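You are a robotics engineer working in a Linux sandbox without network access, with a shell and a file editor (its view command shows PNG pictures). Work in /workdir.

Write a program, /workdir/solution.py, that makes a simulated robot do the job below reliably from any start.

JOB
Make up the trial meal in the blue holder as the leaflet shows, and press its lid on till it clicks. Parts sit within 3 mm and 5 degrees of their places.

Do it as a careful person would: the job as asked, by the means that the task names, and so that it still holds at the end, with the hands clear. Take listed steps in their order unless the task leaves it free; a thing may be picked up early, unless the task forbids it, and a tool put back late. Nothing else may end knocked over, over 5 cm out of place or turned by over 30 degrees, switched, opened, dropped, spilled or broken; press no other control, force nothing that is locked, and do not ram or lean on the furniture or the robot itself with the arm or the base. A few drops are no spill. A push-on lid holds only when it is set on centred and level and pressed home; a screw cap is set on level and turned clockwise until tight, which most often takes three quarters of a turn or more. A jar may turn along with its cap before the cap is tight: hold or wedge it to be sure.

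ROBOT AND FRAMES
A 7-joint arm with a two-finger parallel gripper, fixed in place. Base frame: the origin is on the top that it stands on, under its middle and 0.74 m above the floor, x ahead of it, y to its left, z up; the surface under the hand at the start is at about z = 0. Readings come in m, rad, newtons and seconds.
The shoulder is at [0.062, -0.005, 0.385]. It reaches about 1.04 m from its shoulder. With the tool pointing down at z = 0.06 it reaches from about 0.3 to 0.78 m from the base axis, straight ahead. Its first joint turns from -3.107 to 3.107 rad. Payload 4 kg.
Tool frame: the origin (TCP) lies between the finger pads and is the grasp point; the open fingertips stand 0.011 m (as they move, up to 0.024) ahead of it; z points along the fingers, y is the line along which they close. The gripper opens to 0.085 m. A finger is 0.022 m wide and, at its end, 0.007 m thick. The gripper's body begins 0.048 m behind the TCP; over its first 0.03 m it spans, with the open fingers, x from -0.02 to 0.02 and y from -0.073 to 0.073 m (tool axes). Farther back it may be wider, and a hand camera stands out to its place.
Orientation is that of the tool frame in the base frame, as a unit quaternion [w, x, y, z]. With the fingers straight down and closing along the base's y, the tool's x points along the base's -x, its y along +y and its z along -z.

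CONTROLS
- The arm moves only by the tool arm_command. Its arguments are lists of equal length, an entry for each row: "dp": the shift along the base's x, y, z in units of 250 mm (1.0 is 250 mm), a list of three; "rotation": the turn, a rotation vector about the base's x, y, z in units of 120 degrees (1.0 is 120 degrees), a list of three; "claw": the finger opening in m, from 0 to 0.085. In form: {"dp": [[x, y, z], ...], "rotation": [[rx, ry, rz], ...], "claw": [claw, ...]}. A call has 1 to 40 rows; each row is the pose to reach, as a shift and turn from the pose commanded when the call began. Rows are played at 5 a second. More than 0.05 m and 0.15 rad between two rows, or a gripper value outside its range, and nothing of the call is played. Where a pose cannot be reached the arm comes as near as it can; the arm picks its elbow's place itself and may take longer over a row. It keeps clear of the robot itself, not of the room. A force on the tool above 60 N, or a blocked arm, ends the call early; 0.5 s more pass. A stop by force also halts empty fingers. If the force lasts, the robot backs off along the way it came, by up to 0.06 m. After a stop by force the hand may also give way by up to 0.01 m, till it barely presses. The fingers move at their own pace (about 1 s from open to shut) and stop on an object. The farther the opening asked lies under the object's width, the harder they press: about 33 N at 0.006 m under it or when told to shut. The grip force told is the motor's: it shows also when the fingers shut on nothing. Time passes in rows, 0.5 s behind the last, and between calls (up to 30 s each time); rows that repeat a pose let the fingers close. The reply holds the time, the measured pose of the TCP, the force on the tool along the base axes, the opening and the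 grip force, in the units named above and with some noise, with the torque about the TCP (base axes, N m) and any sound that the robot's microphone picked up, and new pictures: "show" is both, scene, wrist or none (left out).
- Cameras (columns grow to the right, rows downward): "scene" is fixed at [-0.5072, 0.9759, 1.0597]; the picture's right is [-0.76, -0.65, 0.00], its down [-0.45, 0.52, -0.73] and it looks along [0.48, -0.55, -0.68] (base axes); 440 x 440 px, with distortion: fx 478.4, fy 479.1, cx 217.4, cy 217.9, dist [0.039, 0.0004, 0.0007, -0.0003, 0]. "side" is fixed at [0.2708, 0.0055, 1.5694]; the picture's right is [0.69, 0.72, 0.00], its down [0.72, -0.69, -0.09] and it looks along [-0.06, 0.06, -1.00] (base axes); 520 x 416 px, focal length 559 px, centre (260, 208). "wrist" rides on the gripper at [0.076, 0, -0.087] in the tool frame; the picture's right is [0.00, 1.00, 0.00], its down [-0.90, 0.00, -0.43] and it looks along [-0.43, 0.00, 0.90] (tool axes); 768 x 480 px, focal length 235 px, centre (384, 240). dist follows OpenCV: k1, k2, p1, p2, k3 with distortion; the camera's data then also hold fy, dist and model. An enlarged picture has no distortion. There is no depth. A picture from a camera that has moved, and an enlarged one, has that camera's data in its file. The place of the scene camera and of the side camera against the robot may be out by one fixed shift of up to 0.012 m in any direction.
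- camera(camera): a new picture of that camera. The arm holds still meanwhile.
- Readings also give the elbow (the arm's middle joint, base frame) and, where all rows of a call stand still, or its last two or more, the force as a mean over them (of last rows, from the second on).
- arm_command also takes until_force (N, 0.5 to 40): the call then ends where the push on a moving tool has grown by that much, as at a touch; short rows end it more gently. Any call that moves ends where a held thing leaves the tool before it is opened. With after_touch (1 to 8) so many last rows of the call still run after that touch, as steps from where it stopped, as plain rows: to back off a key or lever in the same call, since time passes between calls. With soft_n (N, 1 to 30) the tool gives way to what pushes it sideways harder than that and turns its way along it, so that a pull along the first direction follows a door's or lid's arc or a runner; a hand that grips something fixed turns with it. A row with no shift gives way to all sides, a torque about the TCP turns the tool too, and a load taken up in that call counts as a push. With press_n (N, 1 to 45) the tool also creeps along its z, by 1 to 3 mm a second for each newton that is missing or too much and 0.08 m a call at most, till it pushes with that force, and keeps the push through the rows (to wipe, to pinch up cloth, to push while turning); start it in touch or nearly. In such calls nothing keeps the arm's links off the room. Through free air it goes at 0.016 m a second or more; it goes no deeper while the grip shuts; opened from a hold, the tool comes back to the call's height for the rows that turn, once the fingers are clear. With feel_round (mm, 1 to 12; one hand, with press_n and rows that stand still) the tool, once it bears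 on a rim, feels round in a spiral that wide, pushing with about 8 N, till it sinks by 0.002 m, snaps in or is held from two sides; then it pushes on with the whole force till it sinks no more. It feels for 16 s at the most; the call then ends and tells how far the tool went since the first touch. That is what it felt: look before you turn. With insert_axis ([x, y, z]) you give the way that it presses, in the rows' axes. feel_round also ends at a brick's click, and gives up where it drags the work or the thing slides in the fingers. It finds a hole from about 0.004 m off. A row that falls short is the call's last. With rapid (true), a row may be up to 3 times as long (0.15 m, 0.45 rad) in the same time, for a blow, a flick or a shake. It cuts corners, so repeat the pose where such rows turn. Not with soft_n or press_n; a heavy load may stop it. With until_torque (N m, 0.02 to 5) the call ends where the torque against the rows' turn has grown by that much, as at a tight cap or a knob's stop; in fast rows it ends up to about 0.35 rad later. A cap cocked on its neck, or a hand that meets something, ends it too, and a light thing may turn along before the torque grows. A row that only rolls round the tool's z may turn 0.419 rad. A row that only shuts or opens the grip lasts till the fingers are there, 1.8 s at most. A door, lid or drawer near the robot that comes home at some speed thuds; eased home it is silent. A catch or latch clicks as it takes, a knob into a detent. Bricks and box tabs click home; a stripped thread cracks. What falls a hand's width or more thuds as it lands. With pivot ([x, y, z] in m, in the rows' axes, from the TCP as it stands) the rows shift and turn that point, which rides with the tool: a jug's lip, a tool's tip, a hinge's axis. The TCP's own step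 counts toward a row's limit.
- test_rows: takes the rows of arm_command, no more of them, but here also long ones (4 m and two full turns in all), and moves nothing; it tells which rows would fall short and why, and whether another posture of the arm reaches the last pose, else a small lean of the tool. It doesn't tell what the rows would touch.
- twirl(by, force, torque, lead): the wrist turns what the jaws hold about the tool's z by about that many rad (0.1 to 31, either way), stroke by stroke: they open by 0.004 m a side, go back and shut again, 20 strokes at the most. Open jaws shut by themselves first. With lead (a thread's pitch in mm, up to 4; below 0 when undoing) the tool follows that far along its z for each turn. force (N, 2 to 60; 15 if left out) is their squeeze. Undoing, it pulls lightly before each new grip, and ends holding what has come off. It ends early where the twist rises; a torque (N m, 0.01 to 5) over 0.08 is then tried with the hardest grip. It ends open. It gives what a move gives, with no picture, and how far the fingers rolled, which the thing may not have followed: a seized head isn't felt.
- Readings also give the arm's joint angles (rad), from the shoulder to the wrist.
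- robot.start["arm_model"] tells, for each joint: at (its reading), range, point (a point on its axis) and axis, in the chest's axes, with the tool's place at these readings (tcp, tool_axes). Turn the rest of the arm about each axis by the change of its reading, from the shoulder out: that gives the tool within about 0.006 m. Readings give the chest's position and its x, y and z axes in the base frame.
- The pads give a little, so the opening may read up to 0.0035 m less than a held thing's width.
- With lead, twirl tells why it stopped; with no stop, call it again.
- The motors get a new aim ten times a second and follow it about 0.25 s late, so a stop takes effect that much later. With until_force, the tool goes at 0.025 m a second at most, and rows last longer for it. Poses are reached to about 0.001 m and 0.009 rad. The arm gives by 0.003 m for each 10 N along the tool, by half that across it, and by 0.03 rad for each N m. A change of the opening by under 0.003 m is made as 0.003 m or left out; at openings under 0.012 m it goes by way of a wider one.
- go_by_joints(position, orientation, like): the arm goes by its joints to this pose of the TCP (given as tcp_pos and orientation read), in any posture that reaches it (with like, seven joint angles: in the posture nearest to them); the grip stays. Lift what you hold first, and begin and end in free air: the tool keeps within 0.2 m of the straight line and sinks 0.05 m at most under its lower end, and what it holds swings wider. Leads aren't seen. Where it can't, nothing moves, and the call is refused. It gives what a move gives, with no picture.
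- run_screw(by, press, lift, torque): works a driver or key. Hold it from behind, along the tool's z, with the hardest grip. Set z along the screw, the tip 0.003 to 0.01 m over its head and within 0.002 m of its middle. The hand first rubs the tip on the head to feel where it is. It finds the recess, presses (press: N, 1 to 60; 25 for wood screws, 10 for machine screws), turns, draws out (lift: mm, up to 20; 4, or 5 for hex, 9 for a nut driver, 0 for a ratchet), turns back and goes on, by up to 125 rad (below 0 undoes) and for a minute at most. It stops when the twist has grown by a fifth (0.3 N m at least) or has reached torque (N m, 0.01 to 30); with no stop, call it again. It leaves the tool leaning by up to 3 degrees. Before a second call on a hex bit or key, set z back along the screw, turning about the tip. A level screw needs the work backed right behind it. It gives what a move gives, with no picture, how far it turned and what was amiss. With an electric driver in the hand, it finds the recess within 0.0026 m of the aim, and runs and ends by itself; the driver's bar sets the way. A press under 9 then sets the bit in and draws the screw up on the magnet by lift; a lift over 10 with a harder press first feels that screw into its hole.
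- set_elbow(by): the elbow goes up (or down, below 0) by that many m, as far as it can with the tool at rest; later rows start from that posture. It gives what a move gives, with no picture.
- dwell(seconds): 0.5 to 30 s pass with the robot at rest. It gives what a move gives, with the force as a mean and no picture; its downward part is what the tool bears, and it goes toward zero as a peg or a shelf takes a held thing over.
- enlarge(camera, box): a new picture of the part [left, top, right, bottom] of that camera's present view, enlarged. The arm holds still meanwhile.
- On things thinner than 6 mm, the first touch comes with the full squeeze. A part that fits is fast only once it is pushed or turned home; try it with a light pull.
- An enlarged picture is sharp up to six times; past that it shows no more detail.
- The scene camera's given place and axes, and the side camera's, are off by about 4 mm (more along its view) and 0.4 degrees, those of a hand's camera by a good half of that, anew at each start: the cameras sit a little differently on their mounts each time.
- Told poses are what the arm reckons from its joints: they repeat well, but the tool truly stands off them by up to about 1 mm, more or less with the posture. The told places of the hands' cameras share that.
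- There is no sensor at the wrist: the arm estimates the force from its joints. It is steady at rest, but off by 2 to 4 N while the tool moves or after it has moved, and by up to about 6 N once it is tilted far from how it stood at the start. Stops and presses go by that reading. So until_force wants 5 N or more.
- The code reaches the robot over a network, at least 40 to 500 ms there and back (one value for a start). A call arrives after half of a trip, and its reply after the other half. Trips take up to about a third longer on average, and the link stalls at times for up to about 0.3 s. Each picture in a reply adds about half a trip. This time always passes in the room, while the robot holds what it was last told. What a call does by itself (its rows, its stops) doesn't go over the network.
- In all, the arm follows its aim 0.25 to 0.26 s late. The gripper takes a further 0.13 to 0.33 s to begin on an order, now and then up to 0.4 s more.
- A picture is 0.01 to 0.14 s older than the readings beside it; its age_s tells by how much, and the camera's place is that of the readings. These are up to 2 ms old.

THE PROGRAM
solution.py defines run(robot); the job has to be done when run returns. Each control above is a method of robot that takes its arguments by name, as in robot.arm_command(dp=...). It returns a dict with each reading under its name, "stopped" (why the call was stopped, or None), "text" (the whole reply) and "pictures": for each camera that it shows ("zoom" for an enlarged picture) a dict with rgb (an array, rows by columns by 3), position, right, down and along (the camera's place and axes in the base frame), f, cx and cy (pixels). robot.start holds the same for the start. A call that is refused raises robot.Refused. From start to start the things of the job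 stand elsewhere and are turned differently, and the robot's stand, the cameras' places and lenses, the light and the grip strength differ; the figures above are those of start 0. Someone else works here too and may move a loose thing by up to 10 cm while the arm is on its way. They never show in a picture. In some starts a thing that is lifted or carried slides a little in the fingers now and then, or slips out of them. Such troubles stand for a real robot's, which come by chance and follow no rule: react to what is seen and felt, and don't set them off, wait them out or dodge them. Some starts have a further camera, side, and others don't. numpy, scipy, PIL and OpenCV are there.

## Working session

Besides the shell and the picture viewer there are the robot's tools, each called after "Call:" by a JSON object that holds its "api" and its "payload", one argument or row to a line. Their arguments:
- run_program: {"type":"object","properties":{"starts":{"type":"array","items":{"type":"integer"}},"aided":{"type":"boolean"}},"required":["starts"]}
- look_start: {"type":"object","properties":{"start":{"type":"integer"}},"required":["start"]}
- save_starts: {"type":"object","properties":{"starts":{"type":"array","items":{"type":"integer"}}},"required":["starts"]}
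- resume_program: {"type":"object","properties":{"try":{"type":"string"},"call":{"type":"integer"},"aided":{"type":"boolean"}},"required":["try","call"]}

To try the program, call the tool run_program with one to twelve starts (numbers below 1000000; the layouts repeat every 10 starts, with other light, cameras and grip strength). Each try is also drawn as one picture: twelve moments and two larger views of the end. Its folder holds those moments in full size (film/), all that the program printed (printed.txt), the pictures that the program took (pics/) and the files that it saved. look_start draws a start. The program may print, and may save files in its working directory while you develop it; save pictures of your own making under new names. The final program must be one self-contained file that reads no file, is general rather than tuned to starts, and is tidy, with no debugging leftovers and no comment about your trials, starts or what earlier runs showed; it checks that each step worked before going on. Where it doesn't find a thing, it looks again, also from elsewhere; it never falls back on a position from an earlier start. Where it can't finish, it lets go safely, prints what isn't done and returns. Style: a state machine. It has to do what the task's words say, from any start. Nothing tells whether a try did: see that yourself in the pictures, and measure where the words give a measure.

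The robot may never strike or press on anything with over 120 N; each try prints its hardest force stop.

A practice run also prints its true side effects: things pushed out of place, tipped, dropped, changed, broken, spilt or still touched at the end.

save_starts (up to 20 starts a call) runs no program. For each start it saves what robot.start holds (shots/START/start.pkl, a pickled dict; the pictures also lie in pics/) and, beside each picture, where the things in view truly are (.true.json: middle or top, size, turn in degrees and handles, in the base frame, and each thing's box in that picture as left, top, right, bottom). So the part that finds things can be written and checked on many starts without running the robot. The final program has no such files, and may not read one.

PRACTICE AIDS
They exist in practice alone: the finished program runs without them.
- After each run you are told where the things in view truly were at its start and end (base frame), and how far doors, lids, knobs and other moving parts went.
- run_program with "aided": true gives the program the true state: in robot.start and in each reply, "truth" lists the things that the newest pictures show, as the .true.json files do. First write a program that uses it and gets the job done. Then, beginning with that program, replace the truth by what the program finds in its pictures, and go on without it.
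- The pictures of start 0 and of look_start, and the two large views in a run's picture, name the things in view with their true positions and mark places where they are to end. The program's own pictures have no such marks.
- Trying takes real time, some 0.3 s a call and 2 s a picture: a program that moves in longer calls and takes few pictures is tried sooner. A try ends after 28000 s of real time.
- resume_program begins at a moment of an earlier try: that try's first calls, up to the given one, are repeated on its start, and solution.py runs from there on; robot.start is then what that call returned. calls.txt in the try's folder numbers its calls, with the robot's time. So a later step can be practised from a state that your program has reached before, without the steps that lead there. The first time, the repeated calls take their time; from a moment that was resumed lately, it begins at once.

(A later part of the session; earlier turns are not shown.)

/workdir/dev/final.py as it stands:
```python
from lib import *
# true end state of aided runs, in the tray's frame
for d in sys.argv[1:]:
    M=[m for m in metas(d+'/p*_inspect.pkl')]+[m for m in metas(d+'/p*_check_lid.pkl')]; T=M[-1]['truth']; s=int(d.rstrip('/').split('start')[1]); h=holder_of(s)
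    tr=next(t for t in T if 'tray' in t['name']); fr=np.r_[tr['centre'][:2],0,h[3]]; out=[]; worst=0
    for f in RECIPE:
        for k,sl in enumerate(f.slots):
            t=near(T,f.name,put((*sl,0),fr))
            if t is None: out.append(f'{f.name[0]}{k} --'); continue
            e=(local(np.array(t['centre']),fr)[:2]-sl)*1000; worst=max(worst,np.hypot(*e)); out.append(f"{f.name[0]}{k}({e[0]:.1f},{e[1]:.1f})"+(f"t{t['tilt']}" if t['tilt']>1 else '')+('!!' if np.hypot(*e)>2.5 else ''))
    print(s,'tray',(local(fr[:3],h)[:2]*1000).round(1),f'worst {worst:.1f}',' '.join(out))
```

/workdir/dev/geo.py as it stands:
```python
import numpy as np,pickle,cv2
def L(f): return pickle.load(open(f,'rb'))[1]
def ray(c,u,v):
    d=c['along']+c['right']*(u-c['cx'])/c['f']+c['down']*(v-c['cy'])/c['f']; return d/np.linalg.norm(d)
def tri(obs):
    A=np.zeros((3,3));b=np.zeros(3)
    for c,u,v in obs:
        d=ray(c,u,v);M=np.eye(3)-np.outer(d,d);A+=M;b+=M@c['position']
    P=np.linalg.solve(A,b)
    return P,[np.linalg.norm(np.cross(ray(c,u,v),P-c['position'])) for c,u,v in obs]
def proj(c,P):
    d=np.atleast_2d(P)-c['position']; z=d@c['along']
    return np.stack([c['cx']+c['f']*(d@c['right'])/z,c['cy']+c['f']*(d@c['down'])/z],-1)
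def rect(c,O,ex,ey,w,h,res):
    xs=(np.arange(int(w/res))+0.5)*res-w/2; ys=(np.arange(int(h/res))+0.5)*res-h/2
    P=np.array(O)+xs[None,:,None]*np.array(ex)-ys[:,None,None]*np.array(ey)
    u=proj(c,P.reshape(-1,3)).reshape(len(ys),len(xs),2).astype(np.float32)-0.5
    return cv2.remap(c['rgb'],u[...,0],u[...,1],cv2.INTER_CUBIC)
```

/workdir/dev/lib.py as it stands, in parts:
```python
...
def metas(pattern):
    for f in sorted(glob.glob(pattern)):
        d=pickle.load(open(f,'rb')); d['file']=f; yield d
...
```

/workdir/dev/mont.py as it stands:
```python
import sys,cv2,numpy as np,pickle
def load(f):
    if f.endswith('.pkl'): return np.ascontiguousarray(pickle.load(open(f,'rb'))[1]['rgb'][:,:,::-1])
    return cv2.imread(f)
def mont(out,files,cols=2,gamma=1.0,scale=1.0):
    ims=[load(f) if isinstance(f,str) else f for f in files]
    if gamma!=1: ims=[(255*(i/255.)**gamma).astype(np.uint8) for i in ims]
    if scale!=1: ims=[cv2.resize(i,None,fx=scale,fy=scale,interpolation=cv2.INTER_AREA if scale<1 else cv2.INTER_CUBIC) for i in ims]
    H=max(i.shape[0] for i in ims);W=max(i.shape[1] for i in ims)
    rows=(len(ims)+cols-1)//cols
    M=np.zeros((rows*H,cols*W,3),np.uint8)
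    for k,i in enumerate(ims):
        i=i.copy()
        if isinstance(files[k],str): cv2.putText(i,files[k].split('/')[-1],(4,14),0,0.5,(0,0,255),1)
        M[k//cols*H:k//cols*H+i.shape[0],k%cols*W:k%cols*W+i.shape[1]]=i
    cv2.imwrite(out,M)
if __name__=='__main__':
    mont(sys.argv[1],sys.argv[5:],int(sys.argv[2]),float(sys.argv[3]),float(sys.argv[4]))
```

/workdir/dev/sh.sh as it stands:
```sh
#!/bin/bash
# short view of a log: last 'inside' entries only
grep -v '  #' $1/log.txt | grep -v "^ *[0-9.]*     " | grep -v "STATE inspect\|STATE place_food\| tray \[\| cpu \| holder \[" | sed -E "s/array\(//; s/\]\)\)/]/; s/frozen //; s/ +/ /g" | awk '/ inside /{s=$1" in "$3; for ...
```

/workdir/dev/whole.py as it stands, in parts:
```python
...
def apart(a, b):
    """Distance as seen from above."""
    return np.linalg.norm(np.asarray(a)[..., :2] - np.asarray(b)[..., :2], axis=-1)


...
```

Call:
{"api": "run_program", "payload": {
  "starts": [42,43,44,45,46,47,48,49,50,51],
  "aided": true
}}

```text
start 42: the program ran to its end; ended at 1283 s after 610 calls; force stops 0; side effects: meal peas broken; picture: runs/021_start42/film.png
truly, at the start (base frame, m): four-part tray middle [0.286, 0.447, 0.019], turned 178.0 degrees; frozen meatball middle [0.231, 0.649, 0.025], turned 173.0 degrees; frozen meatball middle [0.016, 0.365, 0.015], turned 79.0 degrees; frozen meatball middle [0.292, 0.761, 0.015], turned 179.0 degrees; frozen meatball middle [0.385, 0.564, 0.025], turned -144.0 degrees; frozen meatball middle [0.069, 0.685, 0.015], turned -170.0 degrees; frozen meatball middle [0.098, 0.362, 0.015], turned -135.0 degrees; gravy pellet middle [0.391, -0.15, 0.02], turned 131.0 degrees; gravy pellet middle [0.242, -0.145, 0.02], turned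 177.0 degrees; gravy pellet middle [0.49, -0.17, 0.01], turned 18.0 degrees; rice portion middle [0.39, -0.252, 0.022], turned -135.0 degrees; rice portion middle [0.182, -0.162, 0.022], turned -23.0 degrees; pea portion middle [0.206, -0.347, 0.011], turned 173.0 degrees; pea portion middle [0.066, -0.181, 0.011], turned 144.0 degrees; pea portion middle [0.251, -0.289, 0.011], turned 35.0 degrees; clear lid middle [0.292, -0.039, 0.013], turned -3.0 degrees
truly, at the end (base frame, m): four-part tray middle [0.239, 0.201, 0.027], turned -90.0 degrees; frozen meatball middle [0.277, 0.25, 0.027], turned 103.0 degrees; frozen meatball middle [0.277, 0.217, 0.027], turned -9.0 degrees; frozen meatball middle [0.243, 0.283, 0.027], turned -165.0 degrees; frozen meatball middle [0.243, 0.25, 0.027], turned -145.0 degrees; frozen meatball middle [0.242, 0.217, 0.027], turned 148.0 degrees; frozen meatball middle [0.277, 0.283, 0.027], turned 141.0 degrees; gravy pellet middle [0.203, 0.249, 0.021], turned 159.0 degrees; gravy pellet middle [0.203, 0.283, 0.021], turned -134.0 degrees; gravy pellet middle [0.203, 0.218, 0.021], turned 46.0 degrees; rice portion middle [0.266, 0.17, 0.024], turned -71.0 degrees; rice portion middle [0.212, 0.17, 0.024], turned 50.0 degrees; pea portion middle [0.239, 0.121, 0.023], turned -56.0 degrees; pea portion middle [0.203, 0.121, 0.023], turned -56.0 degrees; pea portion middle [0.276, 0.121, 0.023], turned -170.0 degrees; clear lid middle [0.239, 0.201, 0.052], turned 90.0 degrees
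place_food: the hand has lost what it held
looking for the gravy pellet
place_food: stopped in row 7: the held thing left the tool; the commanded pose is now the measured one
place_food: stopped in row 7: the held thing left the tool; the commanded pose is now the measured one
The meal is made up and its lid is on.

start 43: the program ran to its end; ended at 2096 s after 856 calls; force stops 0; side effects: none; picture: runs/021_start43/film.png
truly, at the start (base frame, m): four-part tray middle [0.314, 0.426, 0.019], turned -178.0 degrees; frozen meatball middle [0.362, 0.616, 0.025], turned -109.0 degrees; frozen meatball middle [0.328, 0.565, 0.025], turned 165.0 degrees; frozen meatball middle [0.164, 0.724, 0.015], turned 70.0 degrees; frozen meatball middle [0.383, 0.554, 0.025], turned -142.0 degrees; frozen meatball middle [0.537, 0.52, 0.015], turned 56.0 degrees; frozen meatball middle [0.273, 0.711, 0.015], turned -142.0 degrees; gravy pellet middle [0.164, -0.224, 0.02], turned 167.0 degrees; gravy pellet middle [0.408, -0.165, 0.01], turned -128.0 degrees; gravy pellet middle [0.46, -0.281, 0.01], turned -118.0 degrees; rice portion middle [0.233, -0.158, 0.022], turned -144.0 degrees; rice portion middle [0.052, -0.25, 0.022], turned 5.0 degrees; pea portion middle [0.18, -0.308, 0.016], turned -177.0 degrees; pea portion middle [0.364, 0.157, 0.011], turned 157.0 degrees; pea portion middle [0.236, 0.238, 0.019], turned 0.0 degrees; clear lid middle [0.305, -0.032, 0.013], turned -1.0 degrees
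truly, at the end (base frame, m): four-part tray middle [0.241, 0.199, 0.027], turned -90.0 degrees; frozen meatball middle [0.244, 0.248, 0.027], turned -111.0 degrees; frozen meatball middle [0.278, 0.216, 0.027], turned 111.0 degrees; frozen meatball middle [0.245, 0.215, 0.027], turned -98.0 degrees; frozen meatball middle [0.28, 0.281, 0.027], turned 147.0 degrees; frozen meatball middle [0.621, 0.522, 0.015], turned 56.0 degrees; frozen meatball middle [0.244, 0.281, 0.027], turned -127.0 degrees; gravy pellet middle [0.164, -0.224, 0.02], turned 167.0 degrees; gravy pellet middle [0.408, -0.165, 0.01], turned -128.0 degrees; gravy pellet middle [0.46, -0.281, 0.01], turned -118.0 degrees; rice portion middle [0.233, -0.158, 0.022], turned -144.0 degrees; rice portion middle [0.052, -0.25, 0.022], turned 5.0 degrees; pea portion middle [0.18, -0.308, 0.016], turned -177.0 degrees; pea portion middle [0.364, 0.157, 0.011], turned 157.0 degrees; pea portion middle [0.369, 0.23, 0.011], turned -30.0 degrees; clear lid middle [0.305, -0.032, 0.013], turned -1.0 degrees
fetch_food: the fingers did not shut on a meatball
fetch_food: there is no room for the fingers at a meatball
fetch_food: there is no room for the fingers at a meatball
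fetch_food: there is no room for the fingers at a meatball
fetch_food: there is no room for the fingers at a meatball
fetch_food: there is no room for the fingers at a meatball
fetch_food: there is no room for the fingers at a meatball
fetch_food: there is no room for the fingers at a meatball
fetch_food: there is no room for the fingers at a meatball
fetch_food: there is no room for the fingers at a meatball
fetch_food: there is no room for the fingers at a meatball
fetch_food: there is no room for the fingers at a meatball
fetch_food: there is no room for the fingers at a meatball
fetch_food: there is no room for the fingers at a meatball
fetch_food: there is no room for the fingers at a meatball
fetch_food: there is no room for the fingers at a meatball
fetch_food: there is no room for the fingers at a meatball
fetch_food: there is no room for the fingers at a meatball
fetch_food: there is no room for the fingers at a meatball
fetch_food: there is no room for the fingers at a meatball
Not done: a meatball is missing; a gravy pellet is missing; a gravy pellet is missing; a gravy pellet is missing; a rice portion is missing; a rice portion is missing; a pea portion is missing; a pea portion is missing; a pea portion is missing; the lid is not on

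start 44: the simulator could not run this start; take another

start 45: the program ran to its end; ended at 1226 s after 530 calls; force stops 0; side effects: none; picture: runs/021_start45/film.png
truly, at the start (base frame, m): four-part tray middle [0.493, 0.236, 0.019], turned 137.0 degrees; frozen meatball middle [0.761, 0.24, 0.025], turned 92.0 degrees; frozen meatball middle [0.656, 0.497, 0.015], turned 178.0 degrees; frozen meatball middle [0.665, 0.032, 0.015], turned 150.0 degrees; frozen meatball middle [0.738, 0.437, 0.015], turned -96.0 degrees; frozen meatball middle [0.772, 0.148, 0.014], turned 38.0 degrees; frozen meatball middle [0.468, 0.501, 0.015], turned -179.0 degrees; gravy pellet middle [0.114, -0.439, 0.01], turned 74.0 degrees; gravy pellet middle [0.07, -0.247, 0.02], turned -65.0 degrees; gravy pellet middle [0.092, -0.304, 0.02], turned 136.0 degrees; rice portion middle [0.244, -0.448, 0.012], turned 53.0 degrees; rice portion middle [0.112, -0.203, 0.022], turned -42.0 degrees; pea portion middle [0.411, -0.149, 0.011], turned -42.0 degrees; pea portion middle [-0.054, -0.225, 0.011], turned 72.0 degrees; pea portion middle [0.315, -0.399, 0.011], turned 86.0 degrees; clear lid middle [0.264, -0.168, 0.013], turned -46.0 degrees
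truly, at the end (base frame, m): four-part tray middle [0.382, 0.043, 0.027], turned -135.0 degrees; frozen meatball middle [0.443, 0.051, 0.027], turned 26.0 degrees; frozen meatball middle [0.396, 0.051, 0.027], turned -77.0 degrees; frozen meatball middle [0.419, 0.028, 0.027], turned 103.0 degrees; frozen meatball middle [0.443, 0.098, 0.027], turned -81.0 degrees; frozen meatball middle [0.419, 0.076, 0.026], turned 38.0 degrees; frozen meatball middle [0.468, 0.073, 0.027], turned 71.0 degrees; gravy pellet middle [0.391, 0.103, 0.021], turned 119.0 degrees; gravy pellet middle [0.414, 0.126, 0.021], turned -20.0 degrees; gravy pellet middle [0.366, 0.079, 0.021], turned -179.0 degrees; rice portion middle [0.379, 0.002, 0.024], turned 97.0 degrees; rice portion middle [0.341, 0.04, 0.024], turned -11.0 degrees; pea portion middle [0.351, -0.04, 0.023], turned 25.0 degrees; pea portion middle [0.299, 0.012, 0.023], turned -119.0 degrees; pea portion middle [0.325, -0.013, 0.023], turned -140.0 degrees; clear lid middle [0.382, 0.043, 0.052], turned 45.0 degrees
The meal is made up and its lid is on.

start 46: the program ran to its end; ended at 1683 s after 707 calls; force stops 0; side effects: none; picture: runs/021_start46/film.png
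truly, at the start (base frame, m): four-part tray middle [0.517, 0.199, 0.019], turned 134.0 degrees; frozen meatball middle [0.742, 0.204, 0.025], turned -42.0 degrees; frozen meatball middle [0.455, 0.395, 0.015], turned 60.0 degrees; frozen meatball middle [0.624, 0.404, 0.025], turned -93.0 degrees; frozen meatball middle [0.626, 0.274, 0.025], turned -157.0 degrees; frozen meatball middle [0.788, 0.401, 0.015], turned -121.0 degrees; frozen meatball middle [0.677, 0.139, 0.015], turned -107.0 degrees; gravy pellet middle [0.229, -0.425, 0.01], turned 157.0 degrees; gravy pellet middle [0.186, -0.35, 0.02], turned -18.0 degrees; gravy pellet middle [0.29, -0.401, 0.01], turned 82.0 degrees; rice portion middle [-0.015, -0.309, 0.012], turned -82.0 degrees; rice portion middle [0.077, -0.159, 0.022], turned -65.0 degrees; pea portion middle [0.044, -0.242, 0.021], turned 39.0 degrees; pea portion middle [0.436, -0.097, 0.011], turned 23.0 degrees; pea portion middle [0.233, -0.302, 0.021], turned 70.0 degrees; clear lid middle [0.287, -0.164, 0.013], turned -39.0 degrees
truly, at the end (base frame, m): four-part tray middle [0.382, 0.043, 0.027], turned -135.0 degrees; frozen meatball middle [0.396, 0.051, 0.027], turned -43.0 degrees; frozen meatball middle [0.443, 0.05, 0.027], turned -32.0 degrees; frozen meatball middle [0.419, 0.074, 0.027], turned -107.0 degrees; frozen meatball middle [0.419, 0.028, 0.027], turned 141.0 degrees; frozen meatball middle [0.443, 0.099, 0.027], turned -106.0 degrees; frozen meatball middle [0.467, 0.075, 0.027], turned -152.0 degrees; gravy pellet middle [0.391, 0.102, 0.021], turned -174.0 degrees; gravy pellet middle [0.414, 0.127, 0.021], turned 19.0 degrees; gravy pellet middle [0.367, 0.08, 0.021], turned 97.0 degrees; rice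 portion middle [0.341, 0.04, 0.024], turned -14.0 degrees; rice portion middle [0.379, 0.002, 0.024], turned 151.0 degrees; pea portion middle [0.3, 0.013, 0.023], turned 171.0 degrees; pea portion middle [0.324, -0.014, 0.023], turned 82.0 degrees; pea portion middle [0.351, -0.04, 0.023], turned 174.0 degrees; clear lid middle [0.382, 0.043, 0.052], turned 45.0 degrees
fetch_food: the fingers met something on their way down
fetch_food: there is no free way for the hand
fetch_food: there is no free way for the hand
fetch_food: there is no free way for the hand
fetch_food: there is no free way for the hand
The meal is made up and its lid is on.

start 47: the program ran to its end; ended at 1664 s after 629 calls; force stops 0; side effects: none; picture: runs/021_start47/film.png
truly, at the start (base frame, m): four-part tray middle [0.506, 0.099, 0.019], turned 131.0 degrees; frozen meatball middle [0.669, 0.188, 0.025], turned -25.0 degrees; frozen meatball middle [0.334, 0.177, 0.015], turned -89.0 degrees; frozen meatball middle [0.656, 0.408, 0.015], turned 153.0 degrees; frozen meatball middle [0.591, 0.198, 0.025], turned -88.0 degrees; frozen meatball middle [0.697, 0.338, 0.015], turned -96.0 degrees; frozen meatball middle [0.728, -0.046, 0.015], turned -5.0 degrees; gravy pellet middle [-0.097, -0.152, 0.01], turned -111.0 degrees; gravy pellet middle [0.172, -0.371, 0.02], turned 22.0 degrees; gravy pellet middle [0.043, -0.253, 0.02], turned -145.0 degrees; rice portion middle [0.253, -0.497, 0.012], turned -90.0 degrees; rice portion middle [0.176, -0.554, 0.012], turned 14.0 degrees; pea portion middle [0.299, -0.388, 0.011], turned -165.0 degrees; pea portion middle [0.195, -0.452, 0.011], turned 112.0 degrees; pea portion middle [-0.085, -0.407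, 0.011], turned -160.0 degrees; clear lid middle [0.176, -0.212, 0.013], turned -43.0 degrees
truly, at the end (base frame, m): four-part tray middle [0.311, -0.029, 0.027], turned -135.0 degrees; frozen meatball middle [0.397, 0.001, 0.027], turned -82.0 degrees; frozen meatball middle [0.348, -0.044, 0.027], turned -162.0 degrees; frozen meatball middle [0.373, 0.026, 0.027], turned 152.0 degrees; frozen meatball middle [0.372, -0.022, 0.027], turned -155.0 degrees; frozen meatball middle [0.325, -0.02, 0.027], turned -22.0 degrees; frozen meatball middle [0.348, 0.002, 0.027], turned -34.0 degrees; gravy pellet middle [0.32, 0.031, 0.021], turned -122.0 degrees; gravy pellet middle [0.298, 0.008, 0.021], turned 69.0 degrees; gravy pellet middle [0.345, 0.054, 0.021], turned -101.0 degrees; rice portion middle [0.27, -0.032, 0.024], turned -44.0 degrees; rice portion middle [0.308, -0.071, 0.024], turned 27.0 degrees; pea portion middle [0.254, -0.086, 0.023], turned -60.0 degrees; pea portion middle [0.228, -0.06, 0.023], turned -138.0 degrees; pea portion middle [0.28, -0.111, 0.023], turned -4.0 degrees; clear lid middle [0.311, -0.029, 0.052], turned 45.0 degrees
place_food: stopped in row 7: the held thing left the tool; the commanded pose is now the measured one
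put_aside: the hand has lost what it held
looking for the gravy pellet
looking for the rice portion
looking for the rice portion
place_food: stopped in row 13: the held thing left the tool; the commanded pose is now the measured one
looking for the rice portion
The meal is made up and its lid is on.

start 48: the program did not end by itself; ended at 79 s after 39 calls; force stops 0; side effects: none; picture: runs/021_start48/film.png
truly, at the start (base frame, m): four-part tray middle [0.28, 0.376, 0.019], turned -179.0 degrees; frozen meatball middle [0.506, 0.662, 0.015], turned -156.0 degrees; frozen meatball middle [0.503, 0.465, 0.015], turned -142.0 degrees; frozen meatball middle [0.411, 0.486, 0.025], turned -13.0 degrees; frozen meatball middle [0.251, 0.509, 0.025], turned 50.0 degrees; frozen meatball middle [0.076, 0.288, 0.015], turned -37.0 degrees; frozen meatball middle [0.193, 0.528, 0.015], turned -118.0 degrees; gravy pellet middle [0.342, -0.349, 0.01], turned 150.0 degrees; gravy pellet middle [0.248, -0.335, 0.01], turned -173.0 degrees; gravy pellet middle [0.249, -0.27, 0.02], turned -14.0 degrees; rice portion middle [0.458, -0.302, 0.012], turned -170.0 degrees; rice portion middle [0.114, -0.345, 0.012], turned -52.0 degrees; pea portion middle [0.275, -0.21, 0.021], turned 53.0 degrees; pea portion middle [0.509, -0.164, 0.011], turned 55.0 degrees; pea portion middle [0.382, 0.126, 0.011], turned -133.0 degrees; clear lid middle [0.29, -0.067, 0.013], turned -4.0 degrees
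truly, at the end (base frame, m): four-part tray middle [0.28, 0.376, 0.019], turned -179.0 degrees; frozen meatball middle [0.506, 0.662, 0.015], turned -156.0 degrees; frozen meatball middle [0.503, 0.465, 0.015], turned -142.0 degrees; frozen meatball middle [0.411, 0.486, 0.025], turned -13.0 degrees; frozen meatball middle [0.251, 0.509, 0.025], turned 50.0 degrees; frozen meatball middle [0.076, 0.288, 0.015], turned -37.0 degrees; frozen meatball middle [0.193, 0.528, 0.015], turned -118.0 degrees; gravy pellet middle [0.342, -0.349, 0.01], turned 150.0 degrees; gravy pellet middle [0.248, -0.335, 0.01], turned -173.0 degrees; gravy pellet middle [0.249, -0.27, 0.02], turned -14.0 degrees; rice portion middle [0.458, -0.302, 0.012], turned -170.0 degrees; rice portion middle [0.114, -0.345, 0.012], turned -52.0 degrees; pea portion middle [0.275, -0.21, 0.021], turned 53.0 degrees; pea portion middle [0.509, -0.164, 0.011], turned 55.0 degrees; pea portion middle [0.382, 0.126, 0.011], turned -133.0 degrees; clear lid middle [0.29, -0.067, 0.013], turned -4.0 degrees

start 49: the program ran to its end; ended at 858 s after 421 calls; force stops 0; side effects: none; picture: runs/021_start49/film.png
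truly, at the start (base frame, m): four-part tray middle [0.583, 0.169, 0.019], turned 134.0 degrees; frozen meatball middle [0.323, 0.288, 0.015], turned 148.0 degrees; frozen meatball middle [0.815, 0.319, 0.015], turned -123.0 degrees; frozen meatball middle [0.358, 0.19, 0.015], turned -64.0 degrees; frozen meatball middle [0.651, 0.271, 0.025], turned 128.0 degrees; frozen meatball middle [0.544, 0.372, 0.015], turned -83.0 degrees; frozen meatball middle [0.721, 0.228, 0.025], turned 137.0 degrees; gravy pellet middle [0.008, -0.362, 0.01], turned 80.0 degrees; gravy pellet middle [0.334, -0.333, 0.01], turned -104.0 degrees; gravy pellet middle [0.045, -0.243, 0.02], turned -10.0 degrees; rice portion middle [0.24, -0.457, 0.012], turned 137.0 degrees; rice portion middle [0.072, -0.16, 0.022], turned -71.0 degrees; pea portion middle [0.123, -0.335, 0.021], turned -46.0 degrees; pea portion middle [0.167, -0.306, 0.021], turned -137.0 degrees; pea portion middle [0.125, -0.421, 0.011], turned -138.0 degrees; clear lid middle [0.261, -0.171, 0.013], turned -45.0 degrees
truly, at the end (base frame, m): four-part tray middle [0.382, 0.044, 0.027], turned -135.0 degrees; frozen meatball middle [0.443, 0.05, 0.027], turned 65.0 degrees; frozen meatball middle [0.443, 0.099, 0.027], turned -106.0 degrees; frozen meatball middle [0.419, 0.028, 0.027], turned -141.0 degrees; frozen meatball middle [0.419, 0.076, 0.027], turned 124.0 degrees; frozen meatball middle [0.466, 0.074, 0.027], turned -153.0 degrees; frozen meatball middle [0.396, 0.052, 0.027], turned 135.0 degrees; gravy pellet middle [0.367, 0.079, 0.021], turned 142.0 degrees; gravy pellet middle [0.39, 0.103, 0.021], turned -90.0 degrees; gravy pellet middle [0.414, 0.126, 0.021], turned 33.0 degrees;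 rice portion middle [0.379, 0.002, 0.024], turned 153.0 degrees; rice portion middle [0.34, 0.04, 0.024], turned -26.0 degrees; pea portion middle [0.352, -0.039, 0.023], turned 95.0 degrees; pea portion middle [0.3, 0.012, 0.023], turned 15.0 degrees; pea portion middle [0.326, -0.014, 0.023], turned -6.0 degrees; clear lid middle [0.382, 0.044, 0.052], turned 45.0 degrees
The meal is made up and its lid is on.

start 50: the program ran to its end; ended at 1038 s after 452 calls; force stops 0; side effects: none; picture: runs/021_start50/film.png
truly, at the start (base frame, m): four-part tray middle [0.199, 0.423, 0.019], turned 1.0 degrees; frozen meatball middle [0.106, 0.678, 0.025], turned 57.0 degrees; frozen meatball middle [0.127, 0.619, 0.025], turned 115.0 degrees; frozen meatball middle [0.354, 0.442, 0.015], turned -57.0 degrees; frozen meatball middle [0.418, 0.423, 0.015], turned 11.0 degrees; frozen meatball middle [0.011, 0.453, 0.015], turned 4.0 degrees; frozen meatball middle [0.509, 0.543, 0.015], turned -48.0 degrees; gravy pellet middle [0.472, -0.136, 0.01], turned -159.0 degrees; gravy pellet middle [0.43, -0.189, 0.01], turned 180.0 degrees; gravy pellet middle [0.313, -0.138, 0.02], turned 14.0 degrees; rice portion middle [0.341, -0.268, 0.02], turned -29.0 degrees; rice portion middle [0.057, -0.2, 0.012], turned -4.0 degrees; pea portion middle [0.173, -0.313, 0.011], turned 148.0 degrees; pea portion middle [0.455, -0.242, 0.011], turned -39.0 degrees; pea portion middle [0.222, -0.198, 0.021], turned 121.0 degrees; clear lid middle [0.3, -0.02, 0.013], turned 0.0 degrees
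truly, at the end (base frame, m): four-part tray middle [0.24, 0.201, 0.027], turned -90.0 degrees; frozen meatball middle [0.244, 0.249, 0.027], turned 31.0 degrees; frozen meatball middle [0.245, 0.216, 0.027], turned 72.0 degrees; frozen meatball middle [0.277, 0.216, 0.027], turned -114.0 degrees; frozen meatball middle [0.279, 0.282, 0.027], turned -36.0 degrees; frozen meatball middle [0.277, 0.25, 0.027], turned -82.0 degrees; frozen meatball middle [0.244, 0.282, 0.027], turned -4.0 degrees; gravy pellet middle [0.204, 0.25, 0.022], turned -143.0 degrees; gravy pellet middle [0.204, 0.217, 0.022], turned -152.0 degrees; gravy pellet middle [0.204, 0.283, 0.022], turned 45.0 degrees; rice portion middle [0.267, 0.169, 0.024], turned 65.0 degrees; rice portion middle [0.213, 0.169, 0.024], turned 100.0 degrees; pea portion middle [0.275, 0.12, 0.023], turned -42.0 degrees; pea portion middle [0.24, 0.12, 0.023], turned 68.0 degrees; pea portion middle [0.203, 0.118, 0.023], turned -108.0 degrees; clear lid middle [0.3, -0.02, 0.013], turned 0.0 degrees
looking for the gravy pellet
Not done: a pea portion lies 15.5 mm off its place; a pea portion lies 13.1 mm off its place; the lid is not on

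start 51: the program ran to its end; ended at 1147 s after 599 calls; force stops 0; side effects: none; picture: runs/021_start51/film.png
truly, at the start (base frame, m): four-part tray middle [0.499, 0.113, 0.019], turned 131.0 degrees; frozen meatball middle [0.518, 0.391, 0.015], turned 164.0 degrees; frozen meatball middle [0.632, 0.415, 0.015], turned -58.0 degrees; frozen meatball middle [0.436, -0.095, 0.015], turned 149.0 degrees; frozen meatball middle [0.345, 0.327, 0.015], turned -50.0 degrees; frozen meatball middle [0.655, 0.18, 0.025], turned -169.0 degrees; frozen meatball middle [0.738, 0.276, 0.015], turned 110.0 degrees; gravy pellet middle [0.222, -0.364, 0.01], turned -102.0 degrees; gravy pellet middle [-0.03, -0.325, 0.02], turned 156.0 degrees; gravy pellet middle [0.078, -0.385, 0.02], turned -144.0 degrees; rice portion middle [0.089, -0.509, 0.012], turned -91.0 degrees; rice portion middle [0.014, -0.243, 0.022], turned -68.0 degrees; pea portion middle [0.162, -0.474, 0.011], turned -19.0 degrees; pea portion middle [-0.121, -0.205, 0.011], turned -177.0 degrees; pea portion middle [-0.096, -0.3, 0.011], turned -17.0 degrees; clear lid middle [0.162, -0.205, 0.013], turned -45.0 degrees
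truly, at the end (base frame, m): four-part tray middle [0.311, -0.03, 0.027], turned -135.0 degrees; frozen meatball middle [0.348, 0.002, 0.027], turned 152.0 degrees; frozen meatball middle [0.325, -0.022, 0.027], turned -164.0 degrees; frozen meatball middle [0.396, 0.001, 0.027], turned 126.0 degrees; frozen meatball middle [0.349, -0.045, 0.027], turned -141.0 degrees; frozen meatball middle [0.371, -0.023, 0.027], turned 135.0 degrees; frozen meatball middle [0.372, 0.026, 0.027], turned 119.0 degrees; gravy pellet middle [0.32, 0.03, 0.021], turned -72.0 degrees; gravy pellet middle [0.343, 0.054, 0.021], turned -146.0 degrees; gravy pellet middle [0.296, 0.006, 0.021], turned -83.0 degrees; rice portion middle [0.308, -0.071, 0.024], turned -61.0 degrees; rice portion middle [0.27, -0.032, 0.024], turned -10.0 degrees; pea portion middle [0.254, -0.085, 0.023], turned 81.0 degrees; pea portion middle [0.228, -0.06, 0.023], turned -10.0 degrees; pea portion middle [0.279, -0.111, 0.023], turned 148.0 degrees; clear lid middle [0.311, -0.03, 0.052], turned 45.0 degrees
looking for the meatball
place_food: stopped in row 6: the held thing left the tool; the commanded pose is now the measured one
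The meal is made up and its lid is on.
```

```bash
cd /workdir; python3 dev/final.py runs/021_start{42,45,46,47,49,50,51}; echo; tail -22 runs/021_start48/log.txt | cut -c1-250; cat runs/021_start48/printed.txt; ls runs/021_start48 runs/021_start44; tail -5 runs/021_start48/calls.txt | cut -c1-300
```

```text
42 tray [-1. -1.] worst 1.3 m0(0.3,0.0) m1(-0.3,-1.0) m2(0.0,0.0) m3(0.3,0.0) m4(-0.3,0.0) m5(0.0,0.0) g0(0.3,0.0) g1(-1.3,0.0) g2(1.0,0.0) r0(-0.0,0.2) r1(0.0,-0.2) p0(0.0,0.3) p1(0.0,0.7) p2(0.0,-0.0)
45 tray [-0.6 -0.3] worst 1.7 m0(0.3,0.2) m1(0.1,0.2) m2(-0.5,-1.2)t105 m3(0.3,1.6) m4(0.1,-1.2) m5(0.2,-0.5) g0(1.0,-0.1) g1(1.6,-0.8) g2(0.2,-0.1) r0(0.1,0.3) r1(0.1,-0.3) p0(0.6,-0.5) p1(0.6,0.5) p2(-0.1,-0.7)
46 tray [-0.6 -0.3] worst 1.5 m0(-0.4,-0.5) m1(0.1,0.2) m2(0.9,0.2) m3(-0.4,-0.5) m4(0.1,-1.2) m5(0.9,0.2) g0(0.3,-0.8) g1(0.1,-0.8) g2(0.9,0.6) r0(0.1,0.3) r1(0.1,-0.3) p0(-0.8,-0.5) p1(0.6,0.5) p2(1.3,-0.7)
47 tray [0.6 0.4] worst 1.6 m0(-0.4,0.9) m1(-0.6,-0.5) m2(0.9,0.2) m3(0.3,1.6) m4(0.1,-1.2) m5(0.9,0.2) g0(-0.4,1.4) g1(-1.3,0.6) g2(0.2,-0.1) r0(0.1,0.3) r1(0.8,0.4) p0(0.6,-0.5) p1(-0.1,-0.2) p2(0.6,-0.0)
49 tray [-1.3 -1. ] worst 1.9 m0(0.3,0.2) m1(0.1,0.2) m2(0.2,-0.5) m3(1.7,0.2) m4(0.9,-0.5) m5(1.6,0.9) g0(1.7,0.6) g1(1.6,0.6) g2(1.6,-0.1) r0(1.5,0.3) r1(0.8,0.4) p0(0.6,0.9) p1(-0.1,1.2) p2(0.6,1.4)
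50 tray [-1.  0.] worst 3.1 m0(1.3,0.0) m1(0.7,1.0) m2(1.0,0.0) m3(1.3,1.0) m4(0.7,-1.0) m5(0.0,-1.0) g0(0.3,0.0) g1(-0.3,0.0) g2(0.0,0.0) r0(1.0,0.2) r1(1.0,-0.2) p0(3.0,-0.7)!! p1(1.0,-1.3) p2(1.0,-0.0)
51 tray [1.3 1.1] worst 1.7 m0(-0.4,-0.5) m1(0.1,0.2) m2(0.2,-0.5) m3(0.3,0.2) m4(-0.6,-0.5) m5(1.6,-0.5) g0(0.3,-0.8) g1(0.9,-0.1) g2(0.2,-0.1) r0(-0.6,-0.4) r1(0.1,-0.3) p0(-0.1,-1.2) p1(-0.1,-1.7) p2(-0.8,-1.4)

  38.3   #18 go_ 0  [-0.1337, -0.3355, 0.5231] w 0.0852 0.1 F [0.0, 2.6, -0.8] q [-1.98, 0.07, 0.13, 1.42, -0.01, 1.51, 0.02]   
  40.9   #19 arm 10  [0.0928, -0.3685, 0.5371] w 0.0852 0.0 F [-0.3, -0.4, 0.6] q [-1.63, 0.19, -0.19, 1.23, 0.04, 1.78, -0.04]   
  40.9   #20 PIC p0020_begin
  44.0   #21 arm 12  [0.3632, -0.2115, 0.5366] w 0.0852 0.0 F [1.1, 0.2, 0.5] q [-1.03, 0.22, -0.57, 1.23, 0.12, 1.78, -0.12]   
  44.0   #22 PIC p0022_begin
  47.2   #23 arm 12  [0.4172, 0.0964, 0.5374] w 0.0852 0.0 F [0.9, 0.1, 0.3] q [-0.38, 0.29, -0.93, 1.22, 0.22, 1.8, -0.23]   
  47.2   #24 PIC p0024_begin
  50.5   #25 go_ 0  [0.417, 0.0953, 0.537] w 0.0852 0.1 F [1.0, -0.9, -1.0] q [0.23, 0.18, -0.03, 1.24, 0.01, 1.78, -0.0]   
  53.1   #26 arm 10  [0.2976, 0.2842, 0.5373] w 0.0852 0.1 F [2.3, -0.4, 0.0] q [0.63, 0.2, -0.32, 1.23, 0.06, 1.78, -0.06]   
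  53.1   #27 PIC p0027_begin
  55.6   #28 arm 9  [0.1259, 0.3735, 0.5296] w 0.0852 0.0 F [-0.1, 0.2, -0.8] q [0.94, 0.15, -0.56, 1.32, 0.09, 1.63, -0.08]   
  55.6   #29 PIC p0029_begin
  62.6   #30 arm 16  [0.2433, 0.1552, 0.1997] w 0.0852 0.0 F [1.0, 0.8, 0.4] q [0.46, 0.27, -0.28, 2.43, 0.15, 0.46, 1.33]   
  62.6   #31 PIC p0031_begin
  68.1   #32 arm 24  [0.2438, 0.1547, 0.1998] w 0.0852 0.2 F [2.6, -0.8, 0.4] q [1.03, 0.26, 0.41, 2.45, -0.23, 0.46, -0.97]   
  69.5   #33 arm 4  [0.2439, 0.1552, 0.2001] w 0.0852 0.1 F [0.6, -0.3, 0.8] q [1.13, 0.26, 0.52, 2.46, -0.29, 0.47, -1.16]   
  69.5   #34 PIC p0034_begin
  73.4   #35 arm 16  [0.2439, 0.1556, 0.1998] w 0.0852 0.1 F [0.1, 0.0, -0.3] q [0.78, 0.25, 0.1, 2.44, -0.06, 0.45, 0.07]   
  73.4   #36 PIC p0036_begin
  76.0   #37 arm 3  [0.2438, 0.1556, 0.1997] w 0.0 22.8 F [0.1, 0.2, -0.4] q [0.78, 0.25, 0.1, 2.44, -0.06, 0.45, 0.07]   
  76.0   #38 PIC p0038_begin
  78.5   #39 arm 3  [0.2437, 0.1555, 0.1996] w 0.0852 0.1 F [0.1, 0.3, -0.4] q [0.78, 0.25, 0.1, 2.44, -0.06, 0.45, 0.07]   
runs/021_start44:
log.txt
p0003_begin.pkl
p0003_begin.png
p0005_begin.pkl
p0005_begin.png
p0007_begin.pkl
p0007_begin.png
p0009_begin.pkl
p0009_begin.png
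p0011_begin.pkl
p0011_begin.png
p0014_begin.pkl
p0014_begin.png
p0017_begin.pkl
p0017_begin.png
p0019_begin.pkl
p0019_begin.png
p0021_begin.pkl
p0021_begin.png
p0024_begin.pkl
p0024_begin.png
p0026_begin.pkl
p0026_begin.png
p0028_begin.pkl
p0028_begin.png
p0031_begin.pkl
p0031_begin.png
p0033_begin.pkl
p0033_begin.png
p0035_begin.pkl
p0035_begin.png
p0038_fetch_tray.pkl
p0038_fetch_tray.png
p0046_seat_tray.pkl
p0046_seat_tray.png
p0052_inspect.pkl
p0052_inspect.png
p0054_fetch_food.pkl
p0054_fetch_food.png
p0056_fetch_food.pkl
p0056_fetch_food.png
p0064_place_food.pkl
p0064_place_food.png
pics
printed.txt
solution.py

runs/021_start48:
calls.txt
film
film.png
log.txt
p0005_begin.pkl
p0005_begin.png
p0008_begin.pkl
p0008_begin.png
p0010_begin.pkl
p0010_begin.png
p0012_begin.pkl
p0012_begin.png
p0014_begin.pkl
p0014_begin.png
p0017_begin.pkl
p0017_begin.png
p0020_begin.pkl
p0020_begin.png
p0022_begin.pkl
p0022_begin.png
p0024_begin.pkl
p0024_begin.png
p0027_begin.pkl
p0027_begin.png
p0029_begin.pkl
p0029_begin.png
p0031_begin.pkl
p0031_begin.png
p0034_begin.pkl
p0034_begin.png
p0036_begin.pkl
p0036_begin.png
p0038_begin.pkl
p0038_begin.png
pics
printed.txt
solution.py
35 73.4 s arm_command
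36 73.5 s enlarge
37 76.0 s arm_command
38 76.0 s enlarge
39 78.5 s arm_command
```

```bash
cd /workdir; dev/sh.sh runs/021_start42 | tail -75
```

```text
476.1 in 7 g0[-0.7,0.4]
 476.1 STATE fetch_food ('gravy pellet', [ 0.3937, -0.1493, 0. ]
 484.6 red_food gravy pellet truth gravy pellet scores 0.68 0.95 redness 0.406
 496.4 piece [ 0.3915 -0.1491 0.0098] [0. 0.] err [ 0.5 -0.1] z 0.058 tilt 0 yaw 131.0 k 2265 lean 0 foot [-0.0001 0. 0.0355]
 500.7 TROUBLE place_food the hand has lost what it held
 500.7 STATE recover ('gravy pellet', [ 0.3915, -0.1491, 0.0098]
 502.2 STATE survey ('gravy pellet', [ 0.3915, -0.1491, 0.0098]
563.5 in 7
 563.5 STATE fetch_food ('gravy pellet', [ 0.4911, -0.1672, 0. ]
 572.3 red_food gravy pellet truth gravy pellet scores 0.73 0.99 redness 0.405
 587.6 piece [ 0.4904 -0.1696 0. ] [0. 0.] err [0.4 0.4] z 0.058 tilt 0 yaw 19.0 k 2265 lean 0 foot [-0.0005 0. 0.0351]
 598.0 carry_food off [0.0, 0.0] drop 6.5 hd 90 lean -0
 598.0 slide 0.1
606.6 in 8 g1[-1.3,-0.2]
 606.6 STATE survey 
667.8 in 8
 667.8 STATE fetch_food ('gravy pellet', [ 0.4338, -0.1295, 0. ]
 676.4 red_food gravy pellet truth gravy pellet scores 0.73 0.96 redness 0.411
 693.9 piece [ 0.432 -0.1318 0. ] [0. 0.] err [-0. 0.2] z 0.057 tilt 0 yaw 131.0 k 3427 lean 0 foot [0.0006 0. 0.0354]
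 700.5 carry_food off [0.0, 0.0] drop 8.5 hd 90 lean 0
 700.5 slide -0.4
709.0 in 9 g2[-2.0,0.1]
 709.0 STATE nudge ('gravy pellet', [0.204 , 0.2522, 0.012 ]
732.3 in 9 g2[1.3,0.1]
 732.3 STATE fetch_food ('rice portion', [ 0.1836, -0.1586, 0. ]
 757.6 piece [ 0.182 -0.161 0.01 ] [0. 0.] err [0. 1.] z 0.058 tilt 0 yaw -23.0 k 3427 lean 16 foot [0.0046 0. 0.0371]
 767.7 carry_food off [0.0, 0.0] drop 4.5 hd 105 lean 16
 767.7 slide 0.4
776.4 in 10 r0[-1.4,1.2]
 776.4 STATE nudge ('rice portion', [0.2138, 0.1714, 0.012 ]
800.0 in 10 r0[0.1,-0.1]
 800.0 STATE fetch_food ('rice portion', [ 0.3883, -0.2568, 0. ]
 817.8 piece [ 0.3903 -0.2512 0.01 ] [0. 0.] err [-0.7 0.8] z 0.058 tilt 0 yaw -135.0 k 2020 lean 4 foot [0.0017 0. 0.0382]
 822.2 carry_food off [0.0, 0.0] drop 2.5 hd 105 lean 4
 822.2 slide 1.1
831.1 in 11 r1[-0.6,0.1]
 831.1 STATE fetch_food ('pea portion', [ 0.0736, -0.1832, 0. ]
 859.1 piece [ 0.0663 -0.18 0. ] [0. 0.] err [0.3 1. ] z 0.058 tilt 0 yaw 144.0 k 2020 lean 20 foot [0.0044 0. 0.0347]
 861.0 TROUBLE place_food stopped in row 7: the held thing left the tool; the commanded pose is now the measured one
 861.0 STATE recover ('pea portion', [ 0.0663, -0.18 , 0. ]
 862.6 STATE survey ('pea portion', [ 0.0663, -0.18 , 0. ]
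920.7 in 11
 920.7 STATE fetch_food ('pea portion', [ 0.1236, -0.1784, 0. ]
 949.6 piece [ 0.1182 -0.1747 0. ] [0. 0.] err [-0.8 0.3] z 0.058 tilt 0 yaw 163.0 k 3216 lean 20 foot [0.0037 0. 0.0349]
 951.6 TROUBLE place_food stopped in row 7: the held thing left the tool; the commanded pose is now the measured one
 951.6 STATE recover ('pea portion', [ 0.1182, -0.1747, 0. ]
 953.2 STATE survey ('pea portion', [ 0.1182, -0.1747, 0. ]
1013.2 in 11
1013.2 STATE fetch_food ('pea portion', [ 0.1737, -0.1511, 0. ]
1038.9 piece [ 0.1696 -0.1523 0.01 ] [0. 0.] err [ 0.6 -0.3] z 0.058 tilt 0 yaw 176.0 k 3216 lean 16 foot [0.004 0. 0.0357]
1048.9 carry_food off [0.0, 17.0] drop 0.5 hd 165 lean 16
1048.9 slide 0.9
1060.2 in 12 p0[-0.8,16.6]?0.58
1060.2 STATE nudge ('pea portion', [0.2199, 0.122 , 0.012 ]
1096.2 in 12 p0[0.5,0.3]
1096.2 STATE fetch_food ('pea portion', [ 0.2557, -0.2864, 0. ]
1116.0 piece [ 0.251 -0.2879 0. ] [0. 0.] err [1. 0.1] z 0.058 tilt 0 yaw 35.0 k 3216 lean 16 foot [0.0031 0. 0.0357]
1124.0 carry_food off [-0.0, -20.0] drop 0.5 hd -180 lean 16
1124.0 slide 0.8
1134.3 in 13 p0[-0.7,-0.1] p1[-1.0,-21.0]
1134.3 STATE nudge ('pea portion', [0.2551, 0.1222, 0.012 ]
1161.7 in 13 p1[-0.6,-0.0]
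1161.7 STATE fetch_food ('pea portion', [ 0.208 , -0.3462, 0. ]
1182.9 piece [ 0.2069 -0.3464 0. ] [0. 0.] err [-0.1 -0.4] z 0.058 tilt 0 yaw 173.0 k 3216 lean 16 foot [0.0036 0. 0.0371]
1188.2 carry_food off [0.0, 0.0] drop 12.5 hd 165 lean 16
1188.2 slide 1.3
1198.2 in 14 p2[-0.2,-0.0]
1198.2 STATE fetch_lid 
1218.5 STATE press_lid 
1227.5 slide 0.6
1237.0 lower_flat 7.0
1262.4 slide -0.1
1266.3 lower_flat 6.1
1277.7 STATE check_lid 
1281.6 STATE finish 
```

```bash
cd /workdir; free -m; nproc; tail -8 runs/021_start44/log.txt | cut -c1-200; awk '$1>=845 && $1<=863 || $1>=940 && $1<=953' runs/021_start42/log.txt | sed 's/ q \[[^]]*\]//' | cut -c1-200; ls runs/021_start42 | grep -v '^p0'; cat runs/021_start42/printed.txt
```

```text
               total        used        free      shared  buff/cache   available
Mem:            3984         366        2791          13        1059        3617
Swap:              0           0           0
2
 118.5  piece [0.3422 0.7031 0.    ] [0. 0.] err [0.2 1.1] z 0.058 tilt 0 yaw 86.0 k 1597 lean -6 foot [-0.002   0.      0.0392]
 118.5  cpu 13.3
 118.5 STATE place_food ('meatball', array([0.3422, 0.7031, 0.    ]))
 124.1   #61 arm 24  [0.2449, 0.2345, 0.0975] w 0.0292 4.2 F [-0.7, 0.7, -1.6] q [1.36, 0.73, 0.55, 2.28, -0.78, 0.42, -1.72]   
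 154.9   #62 arm 1  [0.2449, 0.2345, 0.0973] w 0.0292 4.3 F [-0.7, 0.6, -1.6] q [1.36, 0.74, 0.55, 2.27, -0.78, 0.42, -1.72]   
 186.2   #63 arm 4  [0.2446, 0.2345, 0.097] w 0.0292 4.4 F [-0.7, -1.6, -1.7] q [1.36, 0.73, 0.55, 2.29, -0.8, 0.4, -1.72]   
 186.2    carry_food off [0.0, 0.0] drop 3.5 hd 0 lean -6
 186.2   #64 PIC p0064_place_food
 845.7   #401 arm 21  [0.0666, -0.1874, 0.0913] w 0.0468 0.1 F [-0.8, -0.1, 1.3]   
 845.7   #402 PIC p0402_fetch_food
 848.4   #403 arm 4  [0.0665, -0.1875, 0.0608] w 0.0468 0.1 F [-2.4, 0.4, 0.8]   
 849.3   #404 arm 1  [0.0665, -0.1876, 0.061] w 0.0468 0.0 F [-2.4, 0.2, 0.7]   
 850.8   #405 arm 4  [0.0667, -0.1885, 0.0619] w 0.0468 0.1 F [-2.2, 0.5, 1.3]   
 851.7   #406 arm 1  [0.0667, -0.1884, 0.0619] w 0.0468 0.1 F [-2.3, 0.5, 1.2]   
 853.2   #407 arm 4  [0.0661, -0.1883, 0.0609] w 0.0468 0.1 F [-1.1, -0.1, 1.3]   
 855.1   #408 arm 6 {'until_force': 6.0} [0.0661, -0.1876, 0.0338] w 0.0468 0.0 F [-1.2, 1.5, 0.7]   
 857.0   #409 arm 3  [0.0661, -0.1877, 0.0341] w 0.0308 5.5 F [-1.3, 1.6, 1.1]   
 859.1   #410 arm 6  [0.066, -0.188, 0.092] w 0.0308 6.0 F [-1.7, -0.7, 0.8]   
 859.1  piece [ 0.0663 -0.18    0.    ] [0. 0.] err [0.3 1. ] z 0.058 tilt 0 yaw 144.0 k 2020 lean 20 foot [0.0044 0.     0.0347]
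 859.1 STATE place_food ('pea portion', array([ 0.0663, -0.18  ,  0.    ]))
 861.0   #411 arm 24  [0.1547, -0.1664, 0.0917] w 0.0288 0.1 F [-0.2, -1.0, 1.0] stopped in row 7: the held thing left the tool; the commanded pose is   
 861.0 TROUBLE place_food stopped in row 7: the held thing left the tool; the commanded pose is now the measured one
 861.0 STATE recover ('pea portion', array([ 0.0663, -0.18  ,  0.    ]))
 862.6   #412 arm 4  [0.1548, -0.1664, 0.1199] w 0.0288 0.1 F [0.2, -0.5, -0.3]   
 862.6 STATE survey ('pea portion', array([ 0.0663, -0.18  ,  0.    ]))
 940.8   #448 arm 4  [0.1208, -0.1824, 0.0609] w 0.0468 0.1 F [-0.5, -0.9, 1.7]   
 941.7   #449 arm 1  [0.1208, -0.1824, 0.0609] w 0.0468 0.2 F [-0.4, -0.9, 1.7]   
 943.2   #450 arm 4  [0.1198, -0.1825, 0.062] w 0.0468 0.1 F [-0.5, -0.7, 1.4]   
 944.1   #451 arm 1  [0.1198, -0.1825, 0.062] w 0.0468 0.0 F [-0.7, -0.7, 1.5]   
 946.0   #452 arm 6 {'until_force': 6.0} [0.1203, -0.183, 0.0337] w 0.0468 0.1 F [-2.3, -0.6, 1.4]   
 947.8   #453 arm 3  [0.1203, -0.1829, 0.0341] w 0.0312 6.6 F [-2.3, -0.6, 1.9]   
 949.6   #454 arm 6  [0.1208, -0.1827, 0.0918] w 0.0312 6.6 F [-0.4, -1.6, 0.0]   
 949.6  piece [ 0.1182 -0.1747  0.    ] [0. 0.] err [-0.8  0.3] z 0.058 tilt 0 yaw 163.0 k 3216 lean 20 foot [0.0037 0.     0.0349]
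 949.6 STATE place_food ('pea portion', array([ 0.1182, -0.1747,  0.    ]))
 951.6   #455 arm 24  [0.2048, -0.1331, 0.0916] w 0.0284 0.0 F [-1.5, -1.9, 0.6] stopped in row 7: the held thing left the tool; the commanded pose is   
 951.6 TROUBLE place_food stopped in row 7: the held thing left the tool; the commanded pose is now the measured one
 951.6 STATE recover ('pea portion', array([ 0.1182, -0.1747,  0.    ]))
calls.txt
film
film.png
log.txt
pics
printed.txt
solution.py
place_food: the hand has lost what it held
looking for the gravy pellet
place_food: stopped in row 7: the held thing left the tool; the commanded pose is now the measured one
place_food: stopped in row 7: the held thing left the tool; the commanded pose is now the measured one
The meal is made up and its lid is on.
```

```bash
cd /workdir; cat dev/grips.py; python3 dev/grips.py runs/021_start42 | tail -30
```

```text
import sys,re
for d in sys.argv[1:]:
    L=open(d+'/log.txt').read().split('\n'); out=[]
    for i,l in enumerate(L):
        if ' piece [' in l and 'foot None' not in l:
            st=[x for x in L[:i] if 'STATE fetch_food' in x][-1]; nm=st.split("'")[1][0]
            c=[re.search(r'w ([\d.]+) ([\d.]+)',x).groups() for x in L[max(0,i-4):i] if ' arm ' in x][-2:]
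            out.append(f"{nm}{float(c[0][0])*1000:.1f}/{c[0][1]}>{c[-1][1]}")
    print(d,' '.join(out))
runs/021_start42 m28.4/4.0>4.1 m28.8/4.7>4.8 m29.3/13.9>14.3 m30.0/13.6>14.1 m28.8/10.7>10.0 m29.3/7.0>7.5 g27.2/6.2>5.0 g26.0/2.2>1.8 g27.2/4.2>3.6 g25.2/8.3>7.6 r45.2/3.7>4.7 r45.6/4.4>4.9 p30.8/5.5>6.0 p31.2/6.6>6.6 p28.8/8.5>7.8 p31.6/3.9>4.1 p31.2/3.2>2.3
```

```bash
cd /workdir; cat > dev/a8.py <<'EOF'
from lib import *
last=None
for m in metas('runs/021_start42/p*.pkl'):
    T=[t for t in (m['truth'] or []) if 'pea' in t['name']]
    if m['t']>820 and T and ('fetch_food' in m['file'] or 'place' in m['file']): print(m['file'][-20:], m['t'], [(t['centre'],t['size'] if 'size' in t else '',t['tilt']) for t in T if m['foot'] is not None and (apart(t['centre'],m['foot'])<0.02 or t['centre'][2]>0.05)])
    if T: last=T
print(last[0])
EOF
python3 dev/a8.py; for d in runs/021_*; do echo $d $(stat -c %y $d/p00*_begin.png | sort | head -1 | cut -c12-19) $(stat -c %y $d/log.txt | cut -c12-19); done; grep -h "thud\|crack\|crunch" runs/021_*/log.txt | cut -c1-40,150-260 | head; python3 -c "
import cv2,glob
print({cv2.imread(f).shape for f in glob.glob('runs/021_start47/p*.png')[::7]})"
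```

```text
p0392_place_food.pkl 822.2 []
p0400_fetch_food.pkl 839.7 [([0.066, -0.181, 0.011], [0.033, 0.032, 0.022], 0)]
p0402_fetch_food.pkl 845.7 [([0.066, -0.181, 0.011], [0.033, 0.032, 0.022], 0)]
p0443_fetch_food.pkl 929.3 [([0.118, -0.176, 0.011], [0.033, 0.032, 0.022], 0)]
p0445_fetch_food.pkl 935.7 [([0.118, -0.176, 0.011], [0.033, 0.032, 0.022], 0)]
p0488_fetch_food.pkl 1020.9 [([0.169, -0.153, 0.021], [0.033, 0.032, 0.022], 0)]
p0490_fetch_food.pkl 1026.9 [([0.169, -0.153, 0.021], [0.033, 0.032, 0.022], 0)]
p0502_place_food.pkl 1048.9 [([0.22, 0.121, 0.069], [0.033, 0.032, 0.022], 0)]
p0527_fetch_food.pkl 1101.2 [([0.251, -0.289, 0.011], [0.033, 0.032, 0.022], 0)]
p0529_fetch_food.pkl 1104.9 [([0.251, -0.289, 0.011], [0.033, 0.032, 0.022], 0)]
p0539_place_food.pkl 1124.0 [([0.256, 0.122, 0.069], [0.033, 0.032, 0.022], 1)]
p0559_fetch_food.pkl 1171.2 [([0.206, -0.347, 0.011], [0.033, 0.032, 0.022], 0)]
p0561_fetch_food.pkl 1174.4 [([0.206, -0.347, 0.011], [0.033, 0.032, 0.022], 0)]
p0567_place_food.pkl 1188.2 [([0.24, 0.121, 0.069], [0.033, 0.032, 0.022], 0)]
{'name': 'pea portion', 'centre': [0.239, 0.121, 0.023], 'size': [0.033, 0.032, 0.022], 'yaw': -56.0, 'tilt': 0, 'foot_top_z': [0.012, 0.034]}
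runs/021_start42 07:20:47 07:44:46
runs/021_start43 07:21:08 07:50:50
runs/021_start44 07:20:29 07:29:18
runs/021_start45 07:20:30 07:44:09
runs/021_start46 07:20:42 07:48:06
runs/021_start47 07:21:09 07:47:40
runs/021_start48 07:20:43 07:21:26
runs/021_start49 07:20:32 07:42:13
runs/021_start50 07:20:41 07:42:34
runs/021_start51 07:20:31 07:44:06
{(480, 768, 3)}
```

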